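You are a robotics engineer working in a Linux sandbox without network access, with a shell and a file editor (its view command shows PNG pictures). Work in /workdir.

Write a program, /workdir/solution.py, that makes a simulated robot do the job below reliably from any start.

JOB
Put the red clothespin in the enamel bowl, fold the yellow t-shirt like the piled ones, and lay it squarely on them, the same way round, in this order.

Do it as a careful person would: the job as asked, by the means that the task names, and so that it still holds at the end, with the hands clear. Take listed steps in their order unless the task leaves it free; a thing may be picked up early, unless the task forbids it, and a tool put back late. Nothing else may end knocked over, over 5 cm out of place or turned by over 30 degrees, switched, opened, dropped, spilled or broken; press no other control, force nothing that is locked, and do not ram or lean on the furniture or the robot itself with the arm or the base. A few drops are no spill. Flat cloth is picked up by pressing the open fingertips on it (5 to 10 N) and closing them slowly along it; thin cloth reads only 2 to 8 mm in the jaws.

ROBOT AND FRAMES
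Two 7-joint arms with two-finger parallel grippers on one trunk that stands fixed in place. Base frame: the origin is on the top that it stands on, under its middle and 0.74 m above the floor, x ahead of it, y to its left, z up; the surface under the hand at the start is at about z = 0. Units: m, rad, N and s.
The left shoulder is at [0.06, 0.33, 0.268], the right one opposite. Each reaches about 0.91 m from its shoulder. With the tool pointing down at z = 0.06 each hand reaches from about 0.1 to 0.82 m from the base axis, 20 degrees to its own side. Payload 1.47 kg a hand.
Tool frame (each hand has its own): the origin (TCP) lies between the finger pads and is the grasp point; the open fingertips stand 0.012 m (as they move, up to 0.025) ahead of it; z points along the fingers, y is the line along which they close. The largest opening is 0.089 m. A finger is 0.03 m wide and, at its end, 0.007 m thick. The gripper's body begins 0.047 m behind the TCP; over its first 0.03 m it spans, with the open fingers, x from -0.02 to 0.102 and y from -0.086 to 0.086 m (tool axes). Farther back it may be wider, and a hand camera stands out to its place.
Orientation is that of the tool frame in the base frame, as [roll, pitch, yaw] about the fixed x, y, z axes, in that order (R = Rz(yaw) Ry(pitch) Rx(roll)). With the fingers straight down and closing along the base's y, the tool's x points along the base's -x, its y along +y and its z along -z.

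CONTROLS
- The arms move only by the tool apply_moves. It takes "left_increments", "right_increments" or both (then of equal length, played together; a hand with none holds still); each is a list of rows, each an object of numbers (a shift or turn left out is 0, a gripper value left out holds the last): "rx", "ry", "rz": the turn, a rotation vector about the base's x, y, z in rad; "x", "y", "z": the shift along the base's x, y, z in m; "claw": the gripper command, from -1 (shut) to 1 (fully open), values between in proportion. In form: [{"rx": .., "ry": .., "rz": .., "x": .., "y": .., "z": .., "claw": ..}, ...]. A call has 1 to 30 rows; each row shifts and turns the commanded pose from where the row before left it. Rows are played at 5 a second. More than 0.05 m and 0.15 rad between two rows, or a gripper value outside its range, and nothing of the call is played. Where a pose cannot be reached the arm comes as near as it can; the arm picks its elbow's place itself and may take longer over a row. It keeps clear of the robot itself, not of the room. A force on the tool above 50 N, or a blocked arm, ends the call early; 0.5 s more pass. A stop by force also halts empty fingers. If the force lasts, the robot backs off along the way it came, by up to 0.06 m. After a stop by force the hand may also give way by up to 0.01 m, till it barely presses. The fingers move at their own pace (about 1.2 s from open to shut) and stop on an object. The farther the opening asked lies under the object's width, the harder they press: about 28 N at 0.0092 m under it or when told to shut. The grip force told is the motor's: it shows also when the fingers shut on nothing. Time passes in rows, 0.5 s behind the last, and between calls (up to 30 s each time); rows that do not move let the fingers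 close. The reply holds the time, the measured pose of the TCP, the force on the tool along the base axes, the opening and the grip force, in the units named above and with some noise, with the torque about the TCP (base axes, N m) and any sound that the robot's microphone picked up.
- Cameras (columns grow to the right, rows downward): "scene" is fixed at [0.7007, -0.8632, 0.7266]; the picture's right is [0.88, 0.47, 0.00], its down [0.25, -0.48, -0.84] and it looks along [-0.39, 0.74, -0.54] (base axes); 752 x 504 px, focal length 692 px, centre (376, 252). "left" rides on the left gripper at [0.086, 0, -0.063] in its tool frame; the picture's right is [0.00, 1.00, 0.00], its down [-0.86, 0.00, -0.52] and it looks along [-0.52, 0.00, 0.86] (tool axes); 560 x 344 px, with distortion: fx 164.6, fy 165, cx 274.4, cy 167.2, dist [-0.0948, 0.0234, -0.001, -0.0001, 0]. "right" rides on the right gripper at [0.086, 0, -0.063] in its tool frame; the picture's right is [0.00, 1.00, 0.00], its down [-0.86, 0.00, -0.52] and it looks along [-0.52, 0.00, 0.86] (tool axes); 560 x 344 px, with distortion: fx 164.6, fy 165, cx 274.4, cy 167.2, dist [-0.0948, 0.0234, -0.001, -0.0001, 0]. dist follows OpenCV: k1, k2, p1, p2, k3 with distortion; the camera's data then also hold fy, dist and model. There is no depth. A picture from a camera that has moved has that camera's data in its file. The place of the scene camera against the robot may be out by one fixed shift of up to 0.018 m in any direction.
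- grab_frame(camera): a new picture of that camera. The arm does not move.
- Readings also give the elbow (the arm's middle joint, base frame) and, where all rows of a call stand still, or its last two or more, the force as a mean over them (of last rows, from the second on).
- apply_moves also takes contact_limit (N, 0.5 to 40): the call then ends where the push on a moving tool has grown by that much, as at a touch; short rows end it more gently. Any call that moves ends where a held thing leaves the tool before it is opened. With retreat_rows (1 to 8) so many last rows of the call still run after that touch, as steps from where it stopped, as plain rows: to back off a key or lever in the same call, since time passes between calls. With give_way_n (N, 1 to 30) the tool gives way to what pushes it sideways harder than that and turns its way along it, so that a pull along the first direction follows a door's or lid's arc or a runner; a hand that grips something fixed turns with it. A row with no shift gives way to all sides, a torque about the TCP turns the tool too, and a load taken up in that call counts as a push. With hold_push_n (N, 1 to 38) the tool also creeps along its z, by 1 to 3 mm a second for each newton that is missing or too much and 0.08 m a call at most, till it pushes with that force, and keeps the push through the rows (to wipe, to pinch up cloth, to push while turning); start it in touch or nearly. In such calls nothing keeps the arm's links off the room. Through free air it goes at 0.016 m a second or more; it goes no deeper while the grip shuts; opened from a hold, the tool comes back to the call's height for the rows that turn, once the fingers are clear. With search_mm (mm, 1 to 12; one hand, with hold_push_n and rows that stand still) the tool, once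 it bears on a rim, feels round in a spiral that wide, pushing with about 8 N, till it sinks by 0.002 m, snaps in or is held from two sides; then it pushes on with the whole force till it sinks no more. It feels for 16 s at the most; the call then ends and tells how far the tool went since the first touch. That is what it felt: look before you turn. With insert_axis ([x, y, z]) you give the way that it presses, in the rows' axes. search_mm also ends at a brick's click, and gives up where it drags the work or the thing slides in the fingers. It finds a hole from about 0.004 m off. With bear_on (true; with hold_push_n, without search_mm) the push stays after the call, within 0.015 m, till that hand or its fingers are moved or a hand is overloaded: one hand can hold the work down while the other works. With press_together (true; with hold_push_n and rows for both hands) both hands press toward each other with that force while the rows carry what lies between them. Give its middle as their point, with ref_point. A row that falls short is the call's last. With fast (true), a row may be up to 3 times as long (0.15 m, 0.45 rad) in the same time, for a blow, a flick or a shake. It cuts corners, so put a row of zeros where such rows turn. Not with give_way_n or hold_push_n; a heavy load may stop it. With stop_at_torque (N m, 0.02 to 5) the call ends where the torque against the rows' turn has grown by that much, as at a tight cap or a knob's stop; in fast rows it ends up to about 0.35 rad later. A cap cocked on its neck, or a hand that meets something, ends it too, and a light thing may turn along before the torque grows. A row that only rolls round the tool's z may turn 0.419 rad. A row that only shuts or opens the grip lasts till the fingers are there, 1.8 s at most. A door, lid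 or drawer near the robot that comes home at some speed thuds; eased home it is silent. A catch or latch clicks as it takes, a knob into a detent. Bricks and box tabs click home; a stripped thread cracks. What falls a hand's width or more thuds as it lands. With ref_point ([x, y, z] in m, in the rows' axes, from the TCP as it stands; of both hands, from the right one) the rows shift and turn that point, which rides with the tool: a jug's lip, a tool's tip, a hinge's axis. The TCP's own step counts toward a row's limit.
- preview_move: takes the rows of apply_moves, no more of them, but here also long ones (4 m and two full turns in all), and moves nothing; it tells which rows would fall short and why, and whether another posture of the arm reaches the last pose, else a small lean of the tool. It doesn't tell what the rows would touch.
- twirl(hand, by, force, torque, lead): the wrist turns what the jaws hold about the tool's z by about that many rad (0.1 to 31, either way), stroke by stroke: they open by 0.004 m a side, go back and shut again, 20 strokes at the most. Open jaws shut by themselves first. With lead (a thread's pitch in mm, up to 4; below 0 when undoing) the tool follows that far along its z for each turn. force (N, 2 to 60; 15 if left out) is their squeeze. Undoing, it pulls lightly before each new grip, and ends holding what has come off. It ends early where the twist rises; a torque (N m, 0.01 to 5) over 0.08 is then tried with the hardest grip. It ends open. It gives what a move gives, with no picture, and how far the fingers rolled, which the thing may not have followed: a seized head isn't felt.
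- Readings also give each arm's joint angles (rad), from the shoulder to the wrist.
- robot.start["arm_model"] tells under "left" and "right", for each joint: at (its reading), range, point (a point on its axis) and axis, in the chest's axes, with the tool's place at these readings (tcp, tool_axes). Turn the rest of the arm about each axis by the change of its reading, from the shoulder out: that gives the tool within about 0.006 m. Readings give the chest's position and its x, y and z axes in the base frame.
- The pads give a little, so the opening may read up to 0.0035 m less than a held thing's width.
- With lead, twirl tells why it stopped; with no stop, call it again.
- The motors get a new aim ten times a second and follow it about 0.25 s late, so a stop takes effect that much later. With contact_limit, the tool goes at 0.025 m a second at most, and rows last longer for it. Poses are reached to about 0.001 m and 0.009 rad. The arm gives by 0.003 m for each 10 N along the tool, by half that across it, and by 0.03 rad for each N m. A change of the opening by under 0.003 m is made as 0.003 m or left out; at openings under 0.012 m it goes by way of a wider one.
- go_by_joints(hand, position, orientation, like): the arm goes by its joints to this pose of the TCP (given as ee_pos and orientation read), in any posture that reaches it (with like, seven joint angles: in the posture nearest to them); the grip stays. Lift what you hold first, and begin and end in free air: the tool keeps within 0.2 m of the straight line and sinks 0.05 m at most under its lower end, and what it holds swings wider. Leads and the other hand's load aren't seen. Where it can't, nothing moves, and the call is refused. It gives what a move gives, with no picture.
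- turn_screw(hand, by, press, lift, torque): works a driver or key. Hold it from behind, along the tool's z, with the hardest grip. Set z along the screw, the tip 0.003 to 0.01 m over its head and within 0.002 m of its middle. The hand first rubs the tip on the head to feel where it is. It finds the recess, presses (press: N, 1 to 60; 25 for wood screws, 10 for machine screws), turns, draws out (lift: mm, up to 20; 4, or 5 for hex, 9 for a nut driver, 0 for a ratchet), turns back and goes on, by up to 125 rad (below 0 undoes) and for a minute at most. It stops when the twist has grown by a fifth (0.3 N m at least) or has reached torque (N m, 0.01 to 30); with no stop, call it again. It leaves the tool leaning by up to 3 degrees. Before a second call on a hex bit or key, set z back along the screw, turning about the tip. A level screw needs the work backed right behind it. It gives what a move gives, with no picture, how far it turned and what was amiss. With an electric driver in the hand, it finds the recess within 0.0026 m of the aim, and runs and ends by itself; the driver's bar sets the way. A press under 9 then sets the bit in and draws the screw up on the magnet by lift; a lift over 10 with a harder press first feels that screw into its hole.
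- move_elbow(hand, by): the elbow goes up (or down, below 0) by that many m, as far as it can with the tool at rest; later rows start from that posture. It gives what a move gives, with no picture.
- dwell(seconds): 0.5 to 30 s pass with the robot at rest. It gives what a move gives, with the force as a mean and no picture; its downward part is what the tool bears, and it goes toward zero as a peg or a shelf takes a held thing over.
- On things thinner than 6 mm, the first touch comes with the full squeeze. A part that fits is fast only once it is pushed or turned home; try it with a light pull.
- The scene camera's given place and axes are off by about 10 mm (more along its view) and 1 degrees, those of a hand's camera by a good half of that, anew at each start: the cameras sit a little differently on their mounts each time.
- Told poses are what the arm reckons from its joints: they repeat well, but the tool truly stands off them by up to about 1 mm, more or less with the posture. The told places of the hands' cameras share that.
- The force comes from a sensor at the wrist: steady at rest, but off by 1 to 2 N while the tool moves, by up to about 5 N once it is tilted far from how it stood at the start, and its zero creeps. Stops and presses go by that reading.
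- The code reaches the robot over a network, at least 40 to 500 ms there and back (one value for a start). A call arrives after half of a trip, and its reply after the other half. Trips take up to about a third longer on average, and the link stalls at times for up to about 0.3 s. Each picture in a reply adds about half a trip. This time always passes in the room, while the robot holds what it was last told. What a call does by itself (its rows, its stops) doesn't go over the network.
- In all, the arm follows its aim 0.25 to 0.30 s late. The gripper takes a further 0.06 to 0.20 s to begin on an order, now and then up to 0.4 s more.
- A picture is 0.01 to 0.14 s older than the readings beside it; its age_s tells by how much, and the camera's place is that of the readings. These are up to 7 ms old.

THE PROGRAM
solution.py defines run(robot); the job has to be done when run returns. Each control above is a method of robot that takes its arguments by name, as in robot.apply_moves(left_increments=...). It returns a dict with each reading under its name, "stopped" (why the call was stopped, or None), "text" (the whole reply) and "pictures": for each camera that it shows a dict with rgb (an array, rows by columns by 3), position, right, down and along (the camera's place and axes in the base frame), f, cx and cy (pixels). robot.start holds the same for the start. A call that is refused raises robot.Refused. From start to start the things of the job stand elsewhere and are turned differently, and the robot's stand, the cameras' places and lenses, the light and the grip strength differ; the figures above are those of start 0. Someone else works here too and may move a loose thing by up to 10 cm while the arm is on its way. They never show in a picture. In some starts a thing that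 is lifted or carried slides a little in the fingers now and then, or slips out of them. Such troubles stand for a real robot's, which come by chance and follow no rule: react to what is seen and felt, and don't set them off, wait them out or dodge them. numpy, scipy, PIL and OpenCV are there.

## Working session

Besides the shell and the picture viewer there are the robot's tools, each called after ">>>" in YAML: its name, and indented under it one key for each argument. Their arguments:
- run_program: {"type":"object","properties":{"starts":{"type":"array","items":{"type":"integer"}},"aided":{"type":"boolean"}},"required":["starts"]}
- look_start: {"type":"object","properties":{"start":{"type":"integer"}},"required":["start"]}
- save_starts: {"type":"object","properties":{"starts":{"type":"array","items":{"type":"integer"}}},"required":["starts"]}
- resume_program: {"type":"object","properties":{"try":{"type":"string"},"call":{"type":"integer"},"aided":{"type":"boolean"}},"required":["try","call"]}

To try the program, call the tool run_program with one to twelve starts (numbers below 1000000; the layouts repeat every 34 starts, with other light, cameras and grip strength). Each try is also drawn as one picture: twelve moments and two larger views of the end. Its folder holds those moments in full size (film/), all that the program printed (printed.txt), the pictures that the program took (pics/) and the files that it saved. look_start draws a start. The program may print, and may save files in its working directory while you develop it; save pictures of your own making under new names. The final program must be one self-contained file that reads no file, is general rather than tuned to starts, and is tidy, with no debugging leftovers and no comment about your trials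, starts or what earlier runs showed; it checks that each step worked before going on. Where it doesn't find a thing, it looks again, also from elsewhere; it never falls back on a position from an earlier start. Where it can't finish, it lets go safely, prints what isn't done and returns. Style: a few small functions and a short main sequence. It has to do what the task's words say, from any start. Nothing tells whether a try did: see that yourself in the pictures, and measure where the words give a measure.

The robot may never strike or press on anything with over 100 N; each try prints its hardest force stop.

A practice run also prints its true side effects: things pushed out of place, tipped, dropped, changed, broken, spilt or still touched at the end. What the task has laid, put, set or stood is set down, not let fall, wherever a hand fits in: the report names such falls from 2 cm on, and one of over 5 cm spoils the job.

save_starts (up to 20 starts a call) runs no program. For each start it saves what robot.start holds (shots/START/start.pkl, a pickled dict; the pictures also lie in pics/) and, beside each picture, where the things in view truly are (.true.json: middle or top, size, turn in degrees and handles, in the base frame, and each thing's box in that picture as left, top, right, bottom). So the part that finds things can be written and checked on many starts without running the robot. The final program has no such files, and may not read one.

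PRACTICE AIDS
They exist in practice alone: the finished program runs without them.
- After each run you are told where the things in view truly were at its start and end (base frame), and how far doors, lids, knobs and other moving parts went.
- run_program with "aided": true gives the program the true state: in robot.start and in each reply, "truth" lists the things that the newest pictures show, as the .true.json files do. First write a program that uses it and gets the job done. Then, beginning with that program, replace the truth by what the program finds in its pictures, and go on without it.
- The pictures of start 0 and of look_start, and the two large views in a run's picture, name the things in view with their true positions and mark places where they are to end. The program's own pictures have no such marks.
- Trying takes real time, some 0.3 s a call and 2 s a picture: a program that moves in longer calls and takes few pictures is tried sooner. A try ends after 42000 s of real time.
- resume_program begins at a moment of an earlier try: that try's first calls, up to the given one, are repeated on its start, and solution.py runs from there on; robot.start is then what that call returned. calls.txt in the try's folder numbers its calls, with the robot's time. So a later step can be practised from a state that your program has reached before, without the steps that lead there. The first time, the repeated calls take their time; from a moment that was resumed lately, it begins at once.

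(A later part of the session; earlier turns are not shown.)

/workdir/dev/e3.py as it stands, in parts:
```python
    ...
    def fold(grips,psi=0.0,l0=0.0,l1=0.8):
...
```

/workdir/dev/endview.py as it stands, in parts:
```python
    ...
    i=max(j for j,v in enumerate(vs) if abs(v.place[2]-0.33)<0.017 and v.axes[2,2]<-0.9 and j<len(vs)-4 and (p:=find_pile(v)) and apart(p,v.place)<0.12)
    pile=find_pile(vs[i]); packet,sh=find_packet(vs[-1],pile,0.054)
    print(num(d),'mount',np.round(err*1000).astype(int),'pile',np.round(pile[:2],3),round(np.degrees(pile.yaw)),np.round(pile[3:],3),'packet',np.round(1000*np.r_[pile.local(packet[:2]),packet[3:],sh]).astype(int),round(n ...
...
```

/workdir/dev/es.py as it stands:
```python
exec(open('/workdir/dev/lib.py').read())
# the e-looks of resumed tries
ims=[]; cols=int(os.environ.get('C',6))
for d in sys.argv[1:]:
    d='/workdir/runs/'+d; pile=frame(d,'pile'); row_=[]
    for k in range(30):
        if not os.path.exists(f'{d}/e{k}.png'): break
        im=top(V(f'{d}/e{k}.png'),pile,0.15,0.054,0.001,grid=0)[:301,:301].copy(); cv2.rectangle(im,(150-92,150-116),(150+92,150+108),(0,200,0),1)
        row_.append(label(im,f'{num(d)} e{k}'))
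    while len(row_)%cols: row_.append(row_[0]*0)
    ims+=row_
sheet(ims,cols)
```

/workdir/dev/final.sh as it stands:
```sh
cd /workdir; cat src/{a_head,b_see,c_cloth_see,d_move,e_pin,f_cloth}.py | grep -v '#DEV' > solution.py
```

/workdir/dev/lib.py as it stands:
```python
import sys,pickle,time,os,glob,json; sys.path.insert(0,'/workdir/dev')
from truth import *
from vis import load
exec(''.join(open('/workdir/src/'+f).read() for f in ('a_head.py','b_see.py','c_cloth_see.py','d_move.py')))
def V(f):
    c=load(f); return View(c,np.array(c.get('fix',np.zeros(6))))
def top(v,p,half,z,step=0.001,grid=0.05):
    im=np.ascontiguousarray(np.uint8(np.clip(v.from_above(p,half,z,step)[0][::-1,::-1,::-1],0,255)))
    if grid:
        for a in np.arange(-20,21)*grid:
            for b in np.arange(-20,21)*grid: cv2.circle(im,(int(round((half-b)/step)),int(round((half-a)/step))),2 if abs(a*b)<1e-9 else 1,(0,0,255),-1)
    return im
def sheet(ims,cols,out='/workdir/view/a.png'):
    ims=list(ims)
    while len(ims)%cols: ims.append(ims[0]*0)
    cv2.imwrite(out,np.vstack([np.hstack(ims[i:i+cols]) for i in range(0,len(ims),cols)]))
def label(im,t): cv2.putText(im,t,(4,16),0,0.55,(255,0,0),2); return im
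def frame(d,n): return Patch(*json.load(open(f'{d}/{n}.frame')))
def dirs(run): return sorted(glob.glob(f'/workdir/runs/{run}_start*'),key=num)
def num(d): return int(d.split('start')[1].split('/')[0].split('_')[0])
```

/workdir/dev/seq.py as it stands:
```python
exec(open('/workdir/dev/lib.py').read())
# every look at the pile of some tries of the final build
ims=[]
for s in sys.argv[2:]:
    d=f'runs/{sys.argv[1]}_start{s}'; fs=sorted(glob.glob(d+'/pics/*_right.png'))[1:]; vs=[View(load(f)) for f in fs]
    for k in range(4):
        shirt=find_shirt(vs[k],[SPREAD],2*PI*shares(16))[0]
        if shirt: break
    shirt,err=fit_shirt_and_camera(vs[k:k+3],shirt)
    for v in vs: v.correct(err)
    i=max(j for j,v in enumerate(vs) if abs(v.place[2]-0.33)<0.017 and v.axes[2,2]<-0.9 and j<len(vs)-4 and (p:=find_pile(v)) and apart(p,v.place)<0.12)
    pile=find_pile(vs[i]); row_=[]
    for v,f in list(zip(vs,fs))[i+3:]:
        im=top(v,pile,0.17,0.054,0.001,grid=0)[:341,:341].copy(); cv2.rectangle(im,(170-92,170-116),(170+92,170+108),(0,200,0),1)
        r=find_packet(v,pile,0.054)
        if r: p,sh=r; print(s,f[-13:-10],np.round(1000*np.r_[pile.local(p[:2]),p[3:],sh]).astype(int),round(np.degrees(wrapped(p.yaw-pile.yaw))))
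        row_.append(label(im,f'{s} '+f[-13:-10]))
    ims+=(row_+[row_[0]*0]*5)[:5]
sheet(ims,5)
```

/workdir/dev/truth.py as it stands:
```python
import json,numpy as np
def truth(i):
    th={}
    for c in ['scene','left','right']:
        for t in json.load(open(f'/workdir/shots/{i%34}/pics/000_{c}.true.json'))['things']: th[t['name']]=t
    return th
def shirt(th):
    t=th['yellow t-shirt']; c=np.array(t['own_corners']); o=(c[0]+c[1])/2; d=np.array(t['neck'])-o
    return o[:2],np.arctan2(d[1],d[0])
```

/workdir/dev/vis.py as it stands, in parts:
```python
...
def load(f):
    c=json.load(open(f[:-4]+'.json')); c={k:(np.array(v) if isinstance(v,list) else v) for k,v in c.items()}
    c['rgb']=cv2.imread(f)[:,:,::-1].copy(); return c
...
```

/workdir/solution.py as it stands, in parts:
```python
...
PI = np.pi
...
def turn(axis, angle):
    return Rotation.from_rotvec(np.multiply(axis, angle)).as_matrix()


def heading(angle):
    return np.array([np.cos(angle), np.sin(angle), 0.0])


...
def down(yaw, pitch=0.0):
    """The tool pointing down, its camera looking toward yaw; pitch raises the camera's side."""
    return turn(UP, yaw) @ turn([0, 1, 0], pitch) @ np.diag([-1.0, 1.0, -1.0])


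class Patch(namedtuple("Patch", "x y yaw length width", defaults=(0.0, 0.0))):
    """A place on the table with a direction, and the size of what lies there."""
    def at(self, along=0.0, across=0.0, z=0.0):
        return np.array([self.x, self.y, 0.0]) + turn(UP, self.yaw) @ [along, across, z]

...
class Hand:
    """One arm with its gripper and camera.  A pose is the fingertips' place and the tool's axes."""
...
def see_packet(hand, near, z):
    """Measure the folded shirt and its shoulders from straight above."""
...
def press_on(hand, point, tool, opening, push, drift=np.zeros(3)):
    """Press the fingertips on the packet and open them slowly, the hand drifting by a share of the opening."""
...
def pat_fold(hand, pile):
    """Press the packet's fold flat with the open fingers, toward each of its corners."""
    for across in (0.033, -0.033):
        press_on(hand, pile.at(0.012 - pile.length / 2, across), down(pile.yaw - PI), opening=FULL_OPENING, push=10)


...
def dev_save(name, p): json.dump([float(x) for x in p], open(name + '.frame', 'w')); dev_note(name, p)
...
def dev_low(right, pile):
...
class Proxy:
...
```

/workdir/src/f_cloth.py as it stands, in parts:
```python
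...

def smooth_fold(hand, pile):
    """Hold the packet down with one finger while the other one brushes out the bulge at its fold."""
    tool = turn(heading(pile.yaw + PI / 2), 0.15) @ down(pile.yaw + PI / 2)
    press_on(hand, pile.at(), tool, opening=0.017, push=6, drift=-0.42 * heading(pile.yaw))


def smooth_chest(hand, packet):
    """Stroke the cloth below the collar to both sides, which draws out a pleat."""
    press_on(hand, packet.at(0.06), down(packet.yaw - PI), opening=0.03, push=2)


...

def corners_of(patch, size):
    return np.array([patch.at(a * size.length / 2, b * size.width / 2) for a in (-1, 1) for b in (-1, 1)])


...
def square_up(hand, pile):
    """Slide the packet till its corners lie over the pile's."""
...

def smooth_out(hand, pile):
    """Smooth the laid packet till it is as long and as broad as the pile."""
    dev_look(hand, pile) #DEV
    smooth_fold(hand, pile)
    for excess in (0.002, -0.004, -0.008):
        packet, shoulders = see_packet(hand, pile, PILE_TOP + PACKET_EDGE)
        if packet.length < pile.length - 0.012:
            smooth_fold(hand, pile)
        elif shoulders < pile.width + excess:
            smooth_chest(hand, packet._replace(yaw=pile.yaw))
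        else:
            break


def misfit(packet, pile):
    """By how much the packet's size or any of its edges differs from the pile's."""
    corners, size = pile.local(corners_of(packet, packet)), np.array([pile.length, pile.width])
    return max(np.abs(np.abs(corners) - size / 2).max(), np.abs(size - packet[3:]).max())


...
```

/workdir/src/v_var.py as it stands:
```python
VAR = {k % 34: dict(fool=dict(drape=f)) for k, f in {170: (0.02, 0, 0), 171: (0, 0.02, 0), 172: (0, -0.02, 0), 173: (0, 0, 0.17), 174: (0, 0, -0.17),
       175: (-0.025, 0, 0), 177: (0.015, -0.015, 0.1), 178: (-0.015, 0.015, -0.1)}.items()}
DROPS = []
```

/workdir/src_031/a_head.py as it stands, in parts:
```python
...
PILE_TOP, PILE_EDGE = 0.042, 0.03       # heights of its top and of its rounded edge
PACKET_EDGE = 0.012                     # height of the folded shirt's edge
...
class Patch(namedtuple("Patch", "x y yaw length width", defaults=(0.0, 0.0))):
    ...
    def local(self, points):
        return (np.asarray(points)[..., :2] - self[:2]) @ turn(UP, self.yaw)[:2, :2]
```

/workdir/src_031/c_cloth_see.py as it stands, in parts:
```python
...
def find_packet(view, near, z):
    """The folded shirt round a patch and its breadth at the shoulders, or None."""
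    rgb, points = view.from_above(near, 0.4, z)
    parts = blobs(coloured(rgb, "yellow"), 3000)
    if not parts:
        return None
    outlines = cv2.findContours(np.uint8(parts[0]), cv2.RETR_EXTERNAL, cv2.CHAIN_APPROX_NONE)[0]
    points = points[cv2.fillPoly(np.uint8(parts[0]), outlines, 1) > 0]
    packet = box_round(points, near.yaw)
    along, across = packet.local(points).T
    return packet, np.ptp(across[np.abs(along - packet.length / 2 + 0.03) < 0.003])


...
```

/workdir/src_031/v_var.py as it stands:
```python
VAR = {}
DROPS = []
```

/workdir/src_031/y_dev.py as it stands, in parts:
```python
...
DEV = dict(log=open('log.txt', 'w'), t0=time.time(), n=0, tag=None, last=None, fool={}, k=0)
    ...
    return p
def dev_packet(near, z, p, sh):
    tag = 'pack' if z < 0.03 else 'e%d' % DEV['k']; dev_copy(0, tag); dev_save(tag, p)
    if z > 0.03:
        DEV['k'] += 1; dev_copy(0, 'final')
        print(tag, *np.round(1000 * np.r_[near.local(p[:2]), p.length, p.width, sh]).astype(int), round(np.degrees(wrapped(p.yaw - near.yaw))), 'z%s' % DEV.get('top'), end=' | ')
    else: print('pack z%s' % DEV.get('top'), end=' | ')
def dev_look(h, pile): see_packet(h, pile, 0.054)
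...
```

View /workdir/view/a.png

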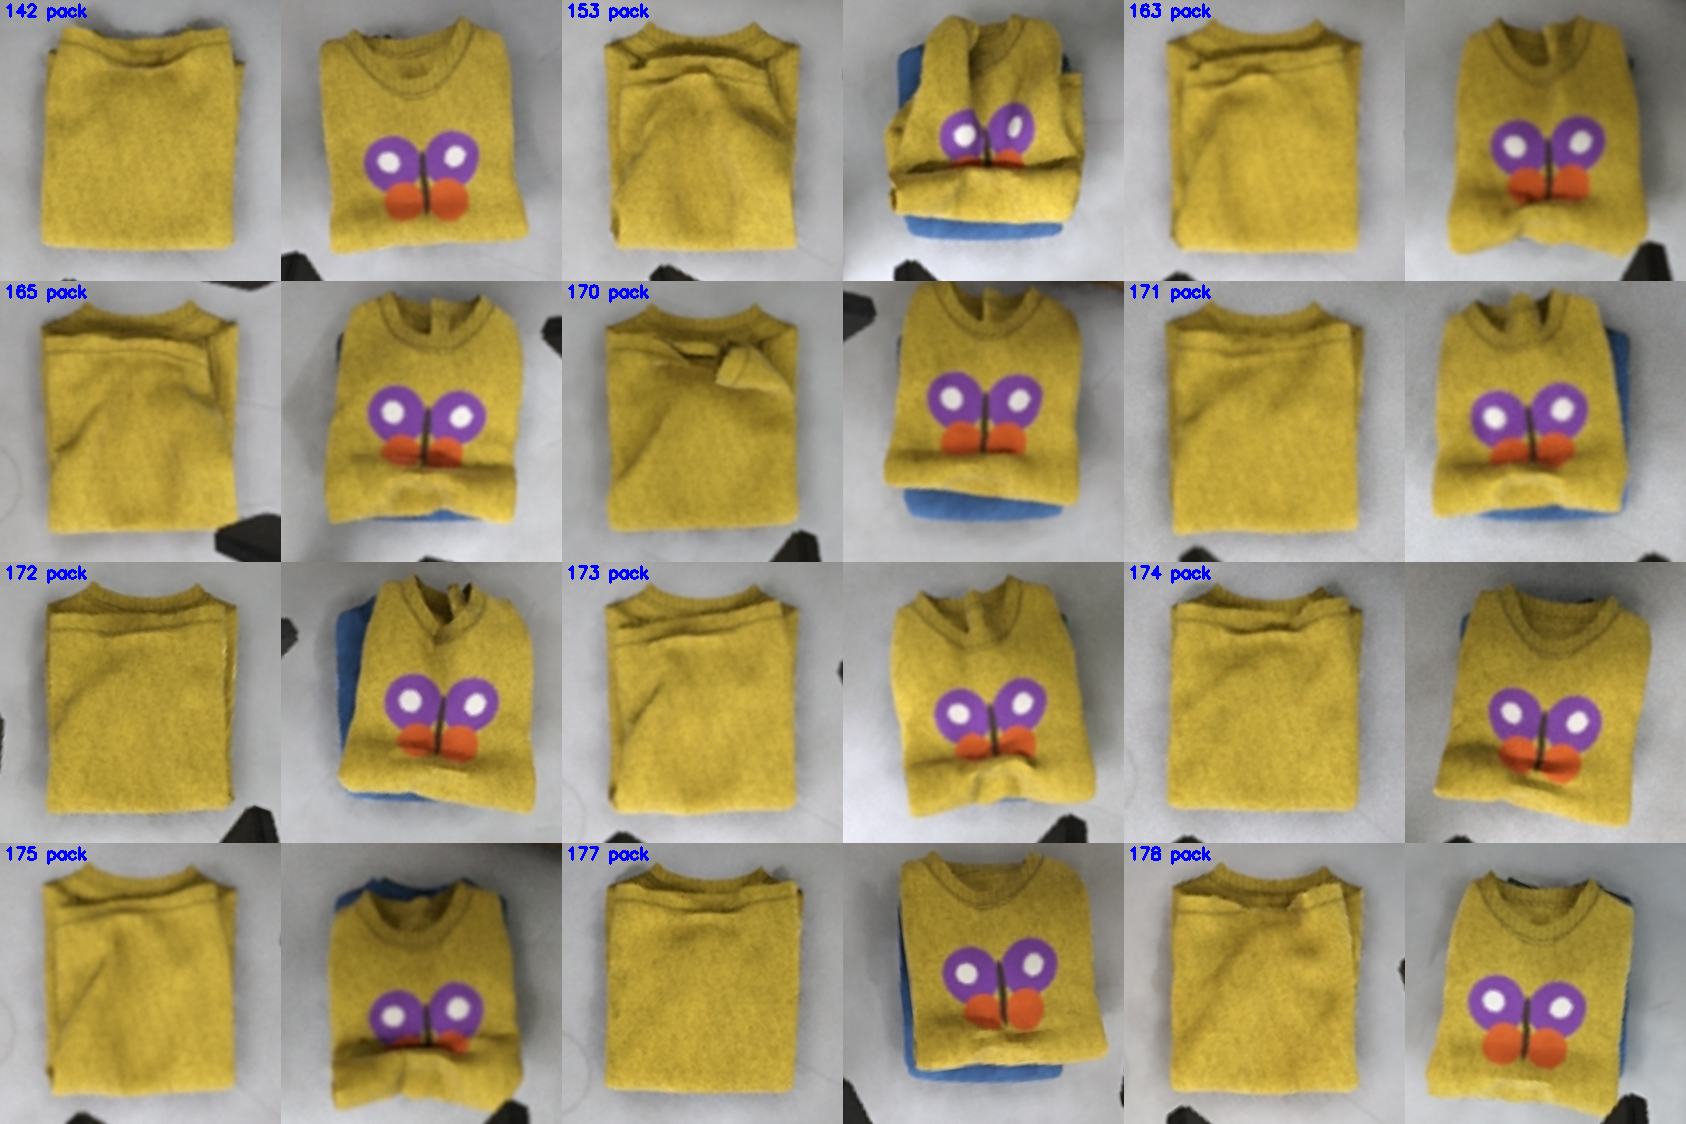

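```bash
cd /workdir; d=runs/038_start153; grep -n grab_frame $d/calls.txt | tail -9; grep -B1 "^pic" $d/log.txt | grep -o "^\[[0-9.]*" | tail -9 | tr '\n' ' '; cat $d/pile.frame; python3 -c "import json;print(json.load(open('$d/e2.json'))['fix'])"
cat > src/r_sh.py <<'EOF'

def brush_shoulder(hand, packet, side, lean, push, along=0.06, start=0.0):
    way = packet.yaw + side * PI / 2
    tool = turn(heading(way - PI / 2), lean) @ down(packet.yaw - PI)
    press_on(hand, packet.at(along, side * start), tool, opening=0.017, push=push, drift=0.45 * heading(way))

def run(robot):
    hand = Hand(Proxy(robot), 'right'); pile = Patch(*PILE); dev_save('pile', pile); hand.mount_error = np.array(FIX)
    def look(): return see_packet(hand, pile, 0.054)[0]._replace(yaw=pile.yaw)
    p = look()
    for side in (1, -1, 1, -1):
        brush_shoulder(hand, p, side, 0.06, 5); p = look()
    pat_fold(hand, pile); dev_low(hand, pile)
EOF
python3 - <<'EOF'
import json
d='runs/038_start153'
open('src/r_sh.py','a').write(f"PILE = {json.load(open(d+'/pile.frame'))}\nFIX = {json.load(open(d+'/e2.json'))['fix']}\n")
EOF
cat src/{a_head,b_see,c_cloth_see,d_move,e_pin,f_cloth,y_dev,v_var,r_sh}.py > solution.py
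```

```text
82:82 150.4 s grab_frame
87:87 161.5 s grab_frame
95:95 182.7 s grab_frame
103:103 199.3 s grab_frame
111:111 215.9 s grab_frame
119:119 232.7 s grab_frame
132:132 252.3 s grab_frame
134:134 253.9 s grab_frame
136:136 256.7 s grab_frame
[0.24836518129333435, -0.545899266280593, 0.14835298641951802, 0.2101640610698253, 0.17816592180854446][-0.0009195630543230815, 0.0027517098533345846, -0.004936111804819204, -0.005235330295118245, -0.004226674024836119, 0.0009114500690749272]
```

>>> resume_program:
  try: "038_start153"
  call: 103
  aided: true

```text
start 153: the program ran to its end; ended at 294 s after 49 calls; force stops 0; side effects: none; picture: runs/039_start153/film.png
truly, at the start (base frame, m): red clothespin middle [0.326, 0.204, 0.008], turned 105.0 degrees; enamel bowl middle [0.465, 0.169, 0.025], turned -129.0 degrees; yellow t-shirt middle [0.397, -0.205, 0.002], its own corners (two of the hem, then the upper outer ends) [[0.161, -0.365, 0.002], [0.171, -0.032, 0.002], [0.519, 0.044, 0.003], [0.504, -0.461, 0.003]], the middle of its top edge [0.6, -0.211, 0.002], 100% lying open; green clothespin middle [0.455, 0.177, 0.012], turned 47.0 degrees; blue clothespin middle [0.474, 0.161, 0.012], turned -121.0 degrees
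truly, at the end (base frame, m): red clothespin middle [0.464, 0.166, 0.028], turned 137.0 degrees; enamel bowl middle [0.465, 0.169, 0.025], turned -129.0 degrees; yellow t-shirt middle [0.238, -0.537, 0.054], its own corners (two of the hem, then the upper outer ends) [[0.241, -0.508, 0.055], [0.311, -0.579, 0.05], [0.26, -0.486, 0.059], [0.28, -0.572, 0.047]], the middle of its top edge [0.352, -0.491, 0.043], 30% lying open; folded blue t-shirt middle [0.253, -0.546, 0.031], turned -82.0 degrees; folded green t-shirt middle [0.266, -0.548, 0.01], turned -85.0 degrees; wicker hamper middle [0.633, -0.7, 0.06], turned -90.0 degrees
e0 7 -2 215 189 154 -2 z96 | e1 7 0 213 192 174 1 z96 | e2 6 -1 213 191 176 -1 z96 | e3 5 5 214 199 165 4 z99 | e4 5 5 214 199 166 4 z98 | e5 4 5 217 200 169 6 z87 |
```

```bash
cd /workdir; grep -h hold_push runs/039_start153/log.txt | cut -c1-130; python3 dev/es.py 039_start153
```

```text
[211.7 2573] R play 30 {'hold_push_n': 5} tip=[ 0.311 -0.506  0.036] z=[-0.    0.05 -1.  ] f=[0.1, -1.0, 3.6] gap=0.0896 g=0.9 q=[
[229.6 2854] R play 30 {'hold_push_n': 5} tip=[ 0.319 -0.57   0.037] z=[ 0.01 -0.05 -1.  ] f=[0.5, 0.4, 3.4] gap=0.089 g=0.8 q=[-0
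[247.2 3120] R play 30 {'hold_push_n': 5} tip=[ 0.31  -0.505  0.031] z=[-0.01  0.05 -1.  ] f=[0.2, -2.4, 2.9] gap=0.0909 g=0.1 q=[
[264.8 3423] R play 30 {'hold_push_n': 5} tip=[ 0.317 -0.564  0.036] z=[ 0.01 -0.05 -1.  ] f=[0.4, 0.4, 4.2] gap=0.0893 g=1.1 q=[-
[277.2 3557] R play 7 {'hold_push_n': 10} tip=[ 0.152 -0.527  0.035] z=[ 0.    0.01 -1.  ] f=[-0.6, 0.9, 7.0] gap=0.0893 g=0.5 q=[
[284.8 3673] R play 7 {'hold_push_n': 10} tip=[ 0.161 -0.592  0.033] z=[ 0. -0. -1.] f=[-0.1, -0.3, 3.8] gap=0.089 g=0.6 q=[-1.1 -
```

View /workdir/view/a.png

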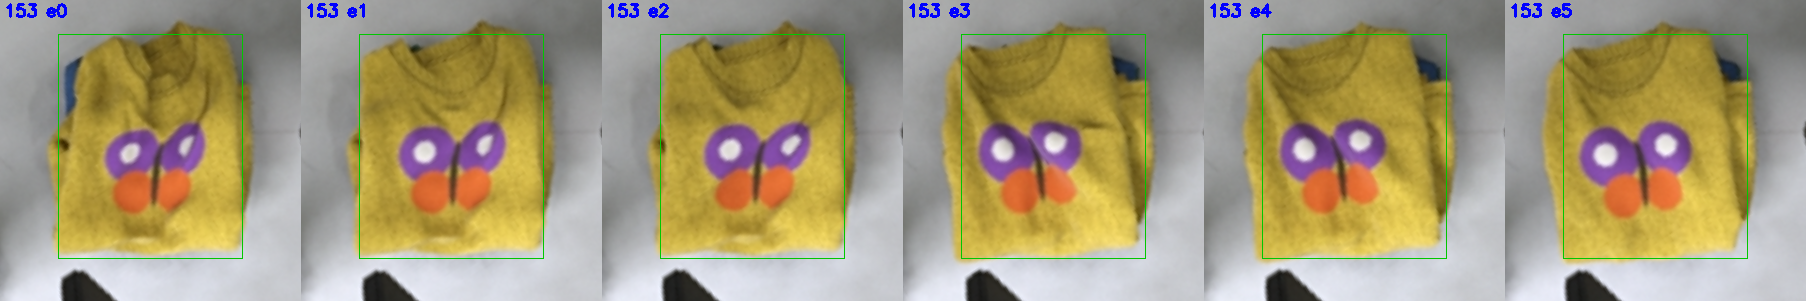

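```bash
cd /workdir; sed -i 's/for side in (1, -1, 1, -1):/for side in (1, -1, 1):/; s/brush_shoulder(hand, p, side, 0.06, 5)/brush_shoulder(hand, p, side, 0.13, 5, 0.05)/; s/^    pat_fold(hand, pile); dev_low(hand, pile)//' src/r_sh.py; cat src/{a_head,b_see,c_cloth_see,d_move,e_pin,f_cloth,y_dev,v_var,r_sh}.py > solution.py
```

```text
(no output)
```

>>> resume_program:
  try: "038_start153"
  call: 103
  aided: true

```text
start 153: the program ran to its end; ended at 253 s after 26 calls; force stops 0; side effects: none; picture: runs/040_start153/film.png
truly, at the start (base frame, m): red clothespin middle [0.326, 0.204, 0.008], turned 105.0 degrees; enamel bowl middle [0.465, 0.169, 0.025], turned -129.0 degrees; yellow t-shirt middle [0.397, -0.205, 0.002], its own corners (two of the hem, then the upper outer ends) [[0.161, -0.365, 0.002], [0.171, -0.032, 0.002], [0.519, 0.044, 0.003], [0.504, -0.461, 0.003]], the middle of its top edge [0.6, -0.211, 0.002], 100% lying open; green clothespin middle [0.455, 0.177, 0.012], turned 47.0 degrees; blue clothespin middle [0.474, 0.161, 0.012], turned -121.0 degrees
truly, at the end (base frame, m): red clothespin middle [0.464, 0.166, 0.028], turned 137.0 degrees; enamel bowl middle [0.465, 0.169, 0.025], turned -129.0 degrees; yellow t-shirt middle [0.24, -0.54, 0.055], its own corners (two of the hem, then the upper outer ends) [[0.243, -0.51, 0.055], [0.312, -0.582, 0.05], [0.261, -0.489, 0.059], [0.28, -0.575, 0.047]], the middle of its top edge [0.356, -0.5, 0.043], 30% lying open; folded blue t-shirt middle [0.253, -0.546, 0.031], turned -82.0 degrees; folded green t-shirt middle [0.266, -0.548, 0.01], turned -85.0 degrees
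e0 7 -3 216 189 152 -2 z96 | e1 5 4 213 199 175 6 z96 | e2 6 3 214 199 177 4 z96 | e3 6 5 215 202 171 6 z95 |
```

```bash
cd /workdir; grep -h hold_push runs/040_start153/log.txt | cut -c1-130; C=4 python3 dev/es.py 040_start153
```

```text
[211.6 231] R play 30 {'hold_push_n': 5} tip=[ 0.3   -0.506  0.038] z=[-0.01  0.12 -0.99] f=[0.2, -1.9, 2.1] gap=0.0899 g=0.1 q=[-
[229.2 508] R play 30 {'hold_push_n': 5} tip=[ 0.307 -0.568  0.039] z=[ 0.02 -0.12 -0.99] f=[0.2, 0.8, 4.3] gap=0.0899 g=1.7 q=[-0
[246.7 767] R play 30 {'hold_push_n': 5} tip=[ 0.298 -0.501  0.037] z=[-0.01  0.13 -0.99] f=[0.5, -1.6, 2.0] gap=0.0899 g=0.1 q=[-
```

View /workdir/view/a.png

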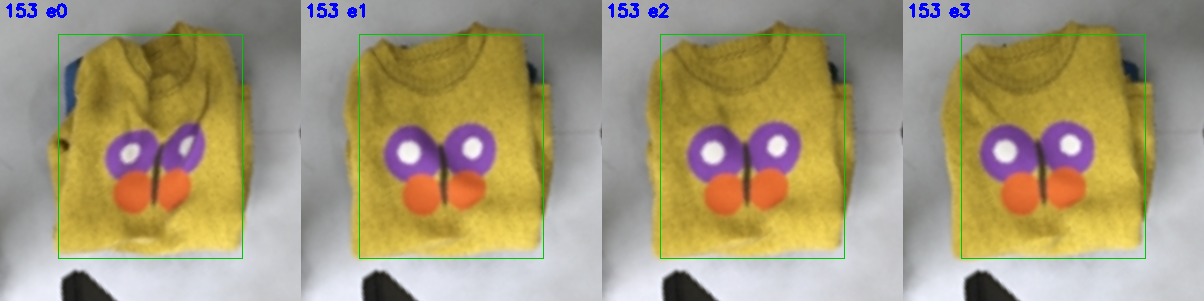

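```bash
cd /workdir; python3 - <<'EOF'
import re
s=open('src/c_cloth_see.py').read()
s=s.replace('''"""The folded shirt round a patch and its breadth at the shoulders, or None."""''','''"""The folded shirt round a patch and a line of points across its shoulders, or None."""''')
s=s.replace('''    along, across = packet.local(points).T
    return packet, np.ptp(across[np.abs(along - packet.length / 2 + 0.03) < 0.003])
''','''    return packet, points[np.abs(packet.local(points)[:, 0] - packet.length / 2 + 0.03) < 0.003]
''')
open('src/c_cloth_see.py','w').write(s)
s=open('src/f_cloth.py').read()
i,j=s.index("def smooth_fold"),s.index("def smooth_chest")
s=s[:i]+'''def brush_out(hand, point, way, tool, lean, push):
    """Hold the packet down with one finger while the other one brushes the cloth out this way."""
    press_on(hand, point, turn(heading(way - PI / 2), lean) @ tool, 0.017, push, drift=0.42 * heading(way))


def smooth_fold(hand, pile):
    """Brush out the bulge that the grip has left at the fold."""
    brush_out(hand, pile.at(), pile.yaw + PI, down(pile.yaw + PI / 2), lean=0.15, push=6)


def smooth_shoulder(hand, packet, side):
    """Brush a shoulder that lies pleated or drawn in out to its side."""
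    brush_out(hand, packet.at(0.06), packet.yaw + side * PI / 2, down(packet.yaw - PI), lean=0.06, push=5)


'''+s[j:]
i,j=s.index("def corners_of"),s.index("def smooth_out"); k=s.index("def misfit")
square=s[i:j]
smooth='''def smooth_out(hand, pile):
    """Smooth the laid packet till it is as long and as broad as the pile."""
    dev_look(hand, pile) #DEV
    smooth_fold(hand, pile) #RESUME
    for attempt, excess in enumerate((0.002, -0.004, -0.008)):
        packet, shoulders = see_packet(hand, pile, PILE_TOP + PACKET_EDGE)
        packet, across = packet._replace(yaw=pile.yaw), pile.local(shoulders)[:, 1]
        if packet.length < pile.length - 0.012:
            smooth_fold(hand, pile)
        elif attempt and np.ptp(across) < pile.width - 0.013:
            print('shoulder', -np.sign(across.mean()), end=' | ') #DEV
            smooth_shoulder(hand, packet, side=-np.sign(across.mean()))
        elif np.ptp(across) < pile.width + excess:
            smooth_chest(hand, packet)
        else:
            break


'''.replace(' #RESUME','')
s=s[:i]+smooth+square+s[k:]
open('src/f_cloth.py','w').write(s)
s=open('src/y_dev.py').read()
s=s.replace("def dev_packet(near, z, p, sh):\n","def dev_packet(near, z, p, sh):\n    sh = np.ptp(p.local(sh)[:, 1])\n")
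open('src/y_dev.py','w').write(s)
s=open('dev/endview.py').read().replace("packet,sh=find_packet(vs[-1],pile,0.054)","packet,sh=find_packet(vs[-1],pile,0.054); sh=np.ptp(packet.local(sh)[:,1])"); open('dev/endview.py','w').write(s)
s=open('dev/seq.py').read().replace("p,sh=r;","p,sh=r; sh=np.ptp(p.local(sh)[:,1]);"); open('dev/seq.py','w').write(s)
open('src/r_142.py','w').write('''
def run(robot):
    global smooth_fold, dev_look
    hand = Hand(Proxy(robot), 'right'); pile = Patch(0.239, -0.552, np.radians(24), 0.21, 0.178); dev_save('pile', pile)
    hand.mount_error = np.array([3, 0, 7, -2, -6, -5]) / 1000
    smooth_fold = dev_look = lambda *a: None
    smooth_out(hand, pile); square_up(hand, pile); pat_fold(hand, pile)
    print('misfit', misfit(see_packet(hand, pile, 0.054)[0], pile)); dev_low(hand, pile)
''')
open('src/v_var.py','w').write('VAR = {}\nDROPS = []\n')
EOF
sed -n '/^def come_down/,/^def put_on_pile/p' src/f_cloth.py | sed -n '18,200p' | grep -c .; sed -n '30,60p' dev/mock.py | cut -c1-260
```

```text
56
    def dwell(s,seconds): return dict(s.s)
os.chdir('/tmp/mock')
for i in map(int,sys.argv[1:]):
    ns={}; exec(src,ns); P=ns['Patch']; th=truth(i); o,y=shirt(th); m=Mock(i,ns)
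    def patch(t): return P(*t['centre'][:2],np.radians(t['yaw']))
    st=dict(pin=patch(th['red clothespin'])); bowl=patch(th['enamel bowl']); S=P(*o,y); k=K.get(i); pile=P(k[0],k[1],np.radians(k[2]),0.212,0.18) if k else P(*S.at(0.1,-0.42)[:2],y,0.212,0.18)
    f=ns['set_pin_in_bowl']
    def setpin(h): f(h); st['pin']=bowl
    ns.update(find_pin=lambda v:st['pin'],find_bowl=lambda v:bowl,set_pin_in_bowl=setpin,find_shirt=lambda v,*a:S,fit_shirt_and_camera=lambda v,s:(S,np.zeros(6)),find_pile=lambda v:pile)
    if os.path.exists('/workdir/dev/mock_cloth.py'): exec(open('/workdir/dev/mock_cloth.py').read())
    print('start',i); ns['run'](m); print('  clock',round(m.s['clock']))
```

```bash
cd /workdir; cat dev/mock_cloth.py | cut -c1-300; cat src/{a_head,b_see,c_cloth_see,d_move,e_pin,f_cloth,y_dev,v_var,r_142}.py > solution.py; python3 - <<'EOF'
import os
os.chdir('/tmp'); exec(open('/workdir/dev/lib.py').read())
d='/workdir/runs/038_start153'; pile=frame(d,'pile')
for f in ('e1','e2','e3'):
    p,sh=find_packet(V(f'{d}/{f}.png'),pile,0.054); a=pile.local(sh)[:,1]; print(f,np.round([np.ptp(a),a.mean()],3))
EOF
python3 -c "import ast;ast.parse(open('solution.py').read())"
```

```text
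st.update(stage=0,S=S)
def _wrap(name,after):
    f=ns[name]
    def g(*a): r=f(*a); after(*a); return r
    ns[name]=g
def _adv(*a): st['stage']+=1
def _slid(hand,strip):
    for sw in sorted(np.arange(-0.5,0.51,0.025),key=abs):
        for sh in (0,0.02,0.04,0.06):
            c=P(*(strip.at(0.447+sh)-0.447*ns['heading'](strip.yaw+sw))[:2],strip.yaw+sw)
            if ns['room_for_hem'](hand,c,0.02): st['S']=c; return
_wrap('fold_side',_adv); _wrap('fold_hem',_adv); _wrap('slide_strip',_slid)
def _fs(v,*a): return st['S'],st['stage']
def _la(*a): return True
_fs.share=_la.share=1.0
ns.update(find_packet=lambda v,near,z:(near._replace(length=0.214,width=0.186),0.18),find_shirt=_fs,lies_at=_la,find_pile_again=lambda v,p:pile)
e1 [ 0.136 -0.014]
e2 [ 0.154 -0.007]
e3 [ 0.162 -0.005]
```

>>> resume_program:
  try: "032_start142"
  call: 89
  aided: true

```text
start 142: the program ran to its end; ended at 250 s after 37 calls; force stops 0; side effects: none; picture: runs/041_start142/film.png
truly, at the start (base frame, m): red clothespin middle [0.049, 0.111, 0.008], turned -111.0 degrees; enamel bowl middle [0.425, 0.279, 0.025], turned 1.0 degrees; yellow t-shirt middle [0.361, -0.081, 0.002], its own corners (two of the hem, then the upper outer ends) [[0.125, -0.241, 0.002], [0.135, 0.092, 0.002], [0.483, 0.168, 0.003], [0.468, -0.337, 0.003]], the middle of its top edge [0.564, -0.087, 0.002], 100% lying open; green clothespin middle [0.425, 0.267, 0.012], turned 177.0 degrees; blue clothespin middle [0.424, 0.291, 0.012], turned 9.0 degrees
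truly, at the end (base frame, m): enamel bowl middle [0.425, 0.279, 0.025], turned 1.0 degrees; yellow t-shirt middle [0.23, -0.552, 0.054], its own corners (two of the hem, then the upper outer ends) [[0.287, -0.487, 0.054], [0.249, -0.565, 0.05], [0.257, -0.498, 0.058], [0.282, -0.561, 0.052]], the middle of its top edge [0.34, -0.497, 0.043], 29% lying open; folded blue t-shirt middle [0.242, -0.55, 0.031], turned -67.0 degrees; folded green t-shirt middle [0.255, -0.553, 0.01], turned -69.0 degrees; wicker hamper middle [0.583, -0.6, 0.06], turned -90.0 degrees
e0 3 1 220 180 158 2 z99 | e1 3 9 222 186 163 6 z97 | shoulder -1.0 | e2 4 5 220 186 172 2 z96 | e3 5 4 219 188 172 0 z96 | off 4 | e4 3 4 223 185 170 3 z85 | misfit 0.013783376660435095
e5 3 3 223 185 170 0 z85 |
```

```bash
cd /workdir; python3 dev/es.py 041_start142
```

```text
(no output)
```

View /workdir/view/a.png

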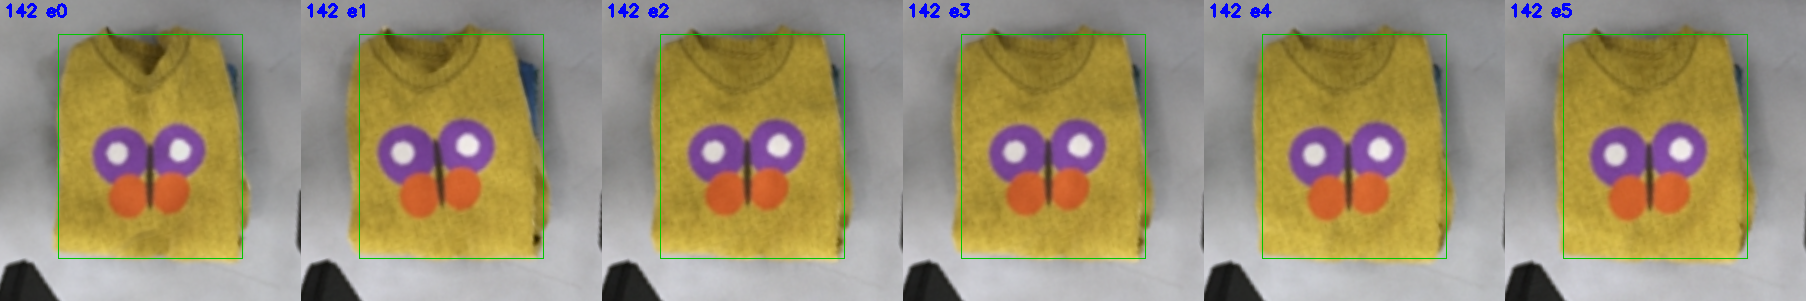

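```bash
cd /workdir
sed -i 's/(near._replace(length=0.214,width=0.186),0.18)/(near._replace(length=0.214,width=0.186).moved(0.02,0.01,0.1),np.array([near.at(0.08,v) for v in (-0.08,0.07)]))/' dev/mock_cloth.py
bash dev/final.sh; cp solution.py final_042.py; rm -rf src_042; cp -r src src_042; grep -c "dev_\|DEV" solution.py; awk 'length>120' solution.py | wc -l; python3 -m pyflakes solution.py 2>&1 | head; timeout 550 python3 dev/mock.py 2 24 2>&1 | cut -c1-200 | tail -12; sed -n '/^def smooth_out/,/^def run/p' solution.py
```

```text
0
0
python3.13: No module named pyflakes
start 2
Not done: lay it squarely on the pile (the t-shirt is 3.0 cm off the pile's size or edges).
  clock 264
start 24
Not done: lay it squarely on the pile (the t-shirt is 3.0 cm off the pile's size or edges).
  clock 277
def smooth_out(hand, pile):
    """Smooth the laid packet till it is as long and as broad as the pile."""
    smooth_fold(hand, pile)
    for attempt, excess in enumerate((0.002, -0.004, -0.008)):
        packet, shoulders = see_packet(hand, pile, PILE_TOP + PACKET_EDGE)
        packet, across = packet._replace(yaw=pile.yaw), pile.local(shoulders)[:, 1]
        if packet.length < pile.length - 0.012:
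            smooth_fold(hand, pile)
        elif attempt and np.ptp(across) < pile.width - 0.013:
            smooth_shoulder(hand, packet, side=-np.sign(across.mean()))
        elif np.ptp(across) < pile.width + excess:
            smooth_chest(hand, packet)
        else:
            break


def corners_of(patch, size):
    return np.array([patch.at(a * size.length / 2, b * size.width / 2) for a in (-1, 1) for b in (-1, 1)])


def slide_packet(hand, packet, goal):
    """Press the open fingers on the packet's middle, so that all layers follow, and draw it to the goal."""
    shift, spin = goal.at() - packet.at(), wrapped(goal.yaw - packet.yaw)
    come_down(hand, packet.at(z=PILE_TOP - 0.002), down(packet.yaw - PI), FULL_OPENING, shift)
    slide = [row(shift / 6, UP * spin / 6)] * 6
    hand.play([row(-0.001 * UP)] + [row()] * 4 + slide + [row()], hold_push_n=9)
    lift_off(hand, hand.pose[1])


def square_up(hand, pile):
    """Slide the packet till its corners lie over the pile's."""
    goal = pile.moved(0.004)            # the blue that is seen falls short of the pile's collar end
    for leeway in (0.016, 0.026, 0.032):
        packet = see_packet(hand, pile, PILE_TOP + PACKET_EDGE)[0]
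        off = np.linalg.norm(corners_of(packet, pile) - corners_of(goal, pile), axis=1).max()
        if off < leeway or apart(packet, goal) > 0.05:
            return
        slide_packet(hand, packet, goal)


def misfit(packet, pile):
    """By how much the packet's size or any of its edges differs from the pile's."""
    corners, size = pile.local(corners_of(packet, packet)), np.array([pile.length, pile.width])
    return max(np.abs(np.abs(corners) - size / 2).max(), np.abs(size - packet[3:]).max())


def put_on_pile(hand, shirt):
    pile = see_pile(hand, shirt)
    lift = lift_packet(hand, shirt)
    pile = hang_beyond(hand, lift, pile)
    drape_on(hand, lift.line.length, pile)
    smooth_out(hand, pile)
    square_up(hand, pile)
    pat_fold(hand, pile)
    off = misfit(see_packet(hand, pile, PILE_TOP + PACKET_EDGE)[0], pile)
    if off > 0.025:
        raise Trouble(f"the t-shirt is {100 * off:.1f} cm off the pile's size or edges")
    print(f"The t-shirt lies within {100 * off:.1f} cm of the pile's size and edges.")


def run(robot):
```

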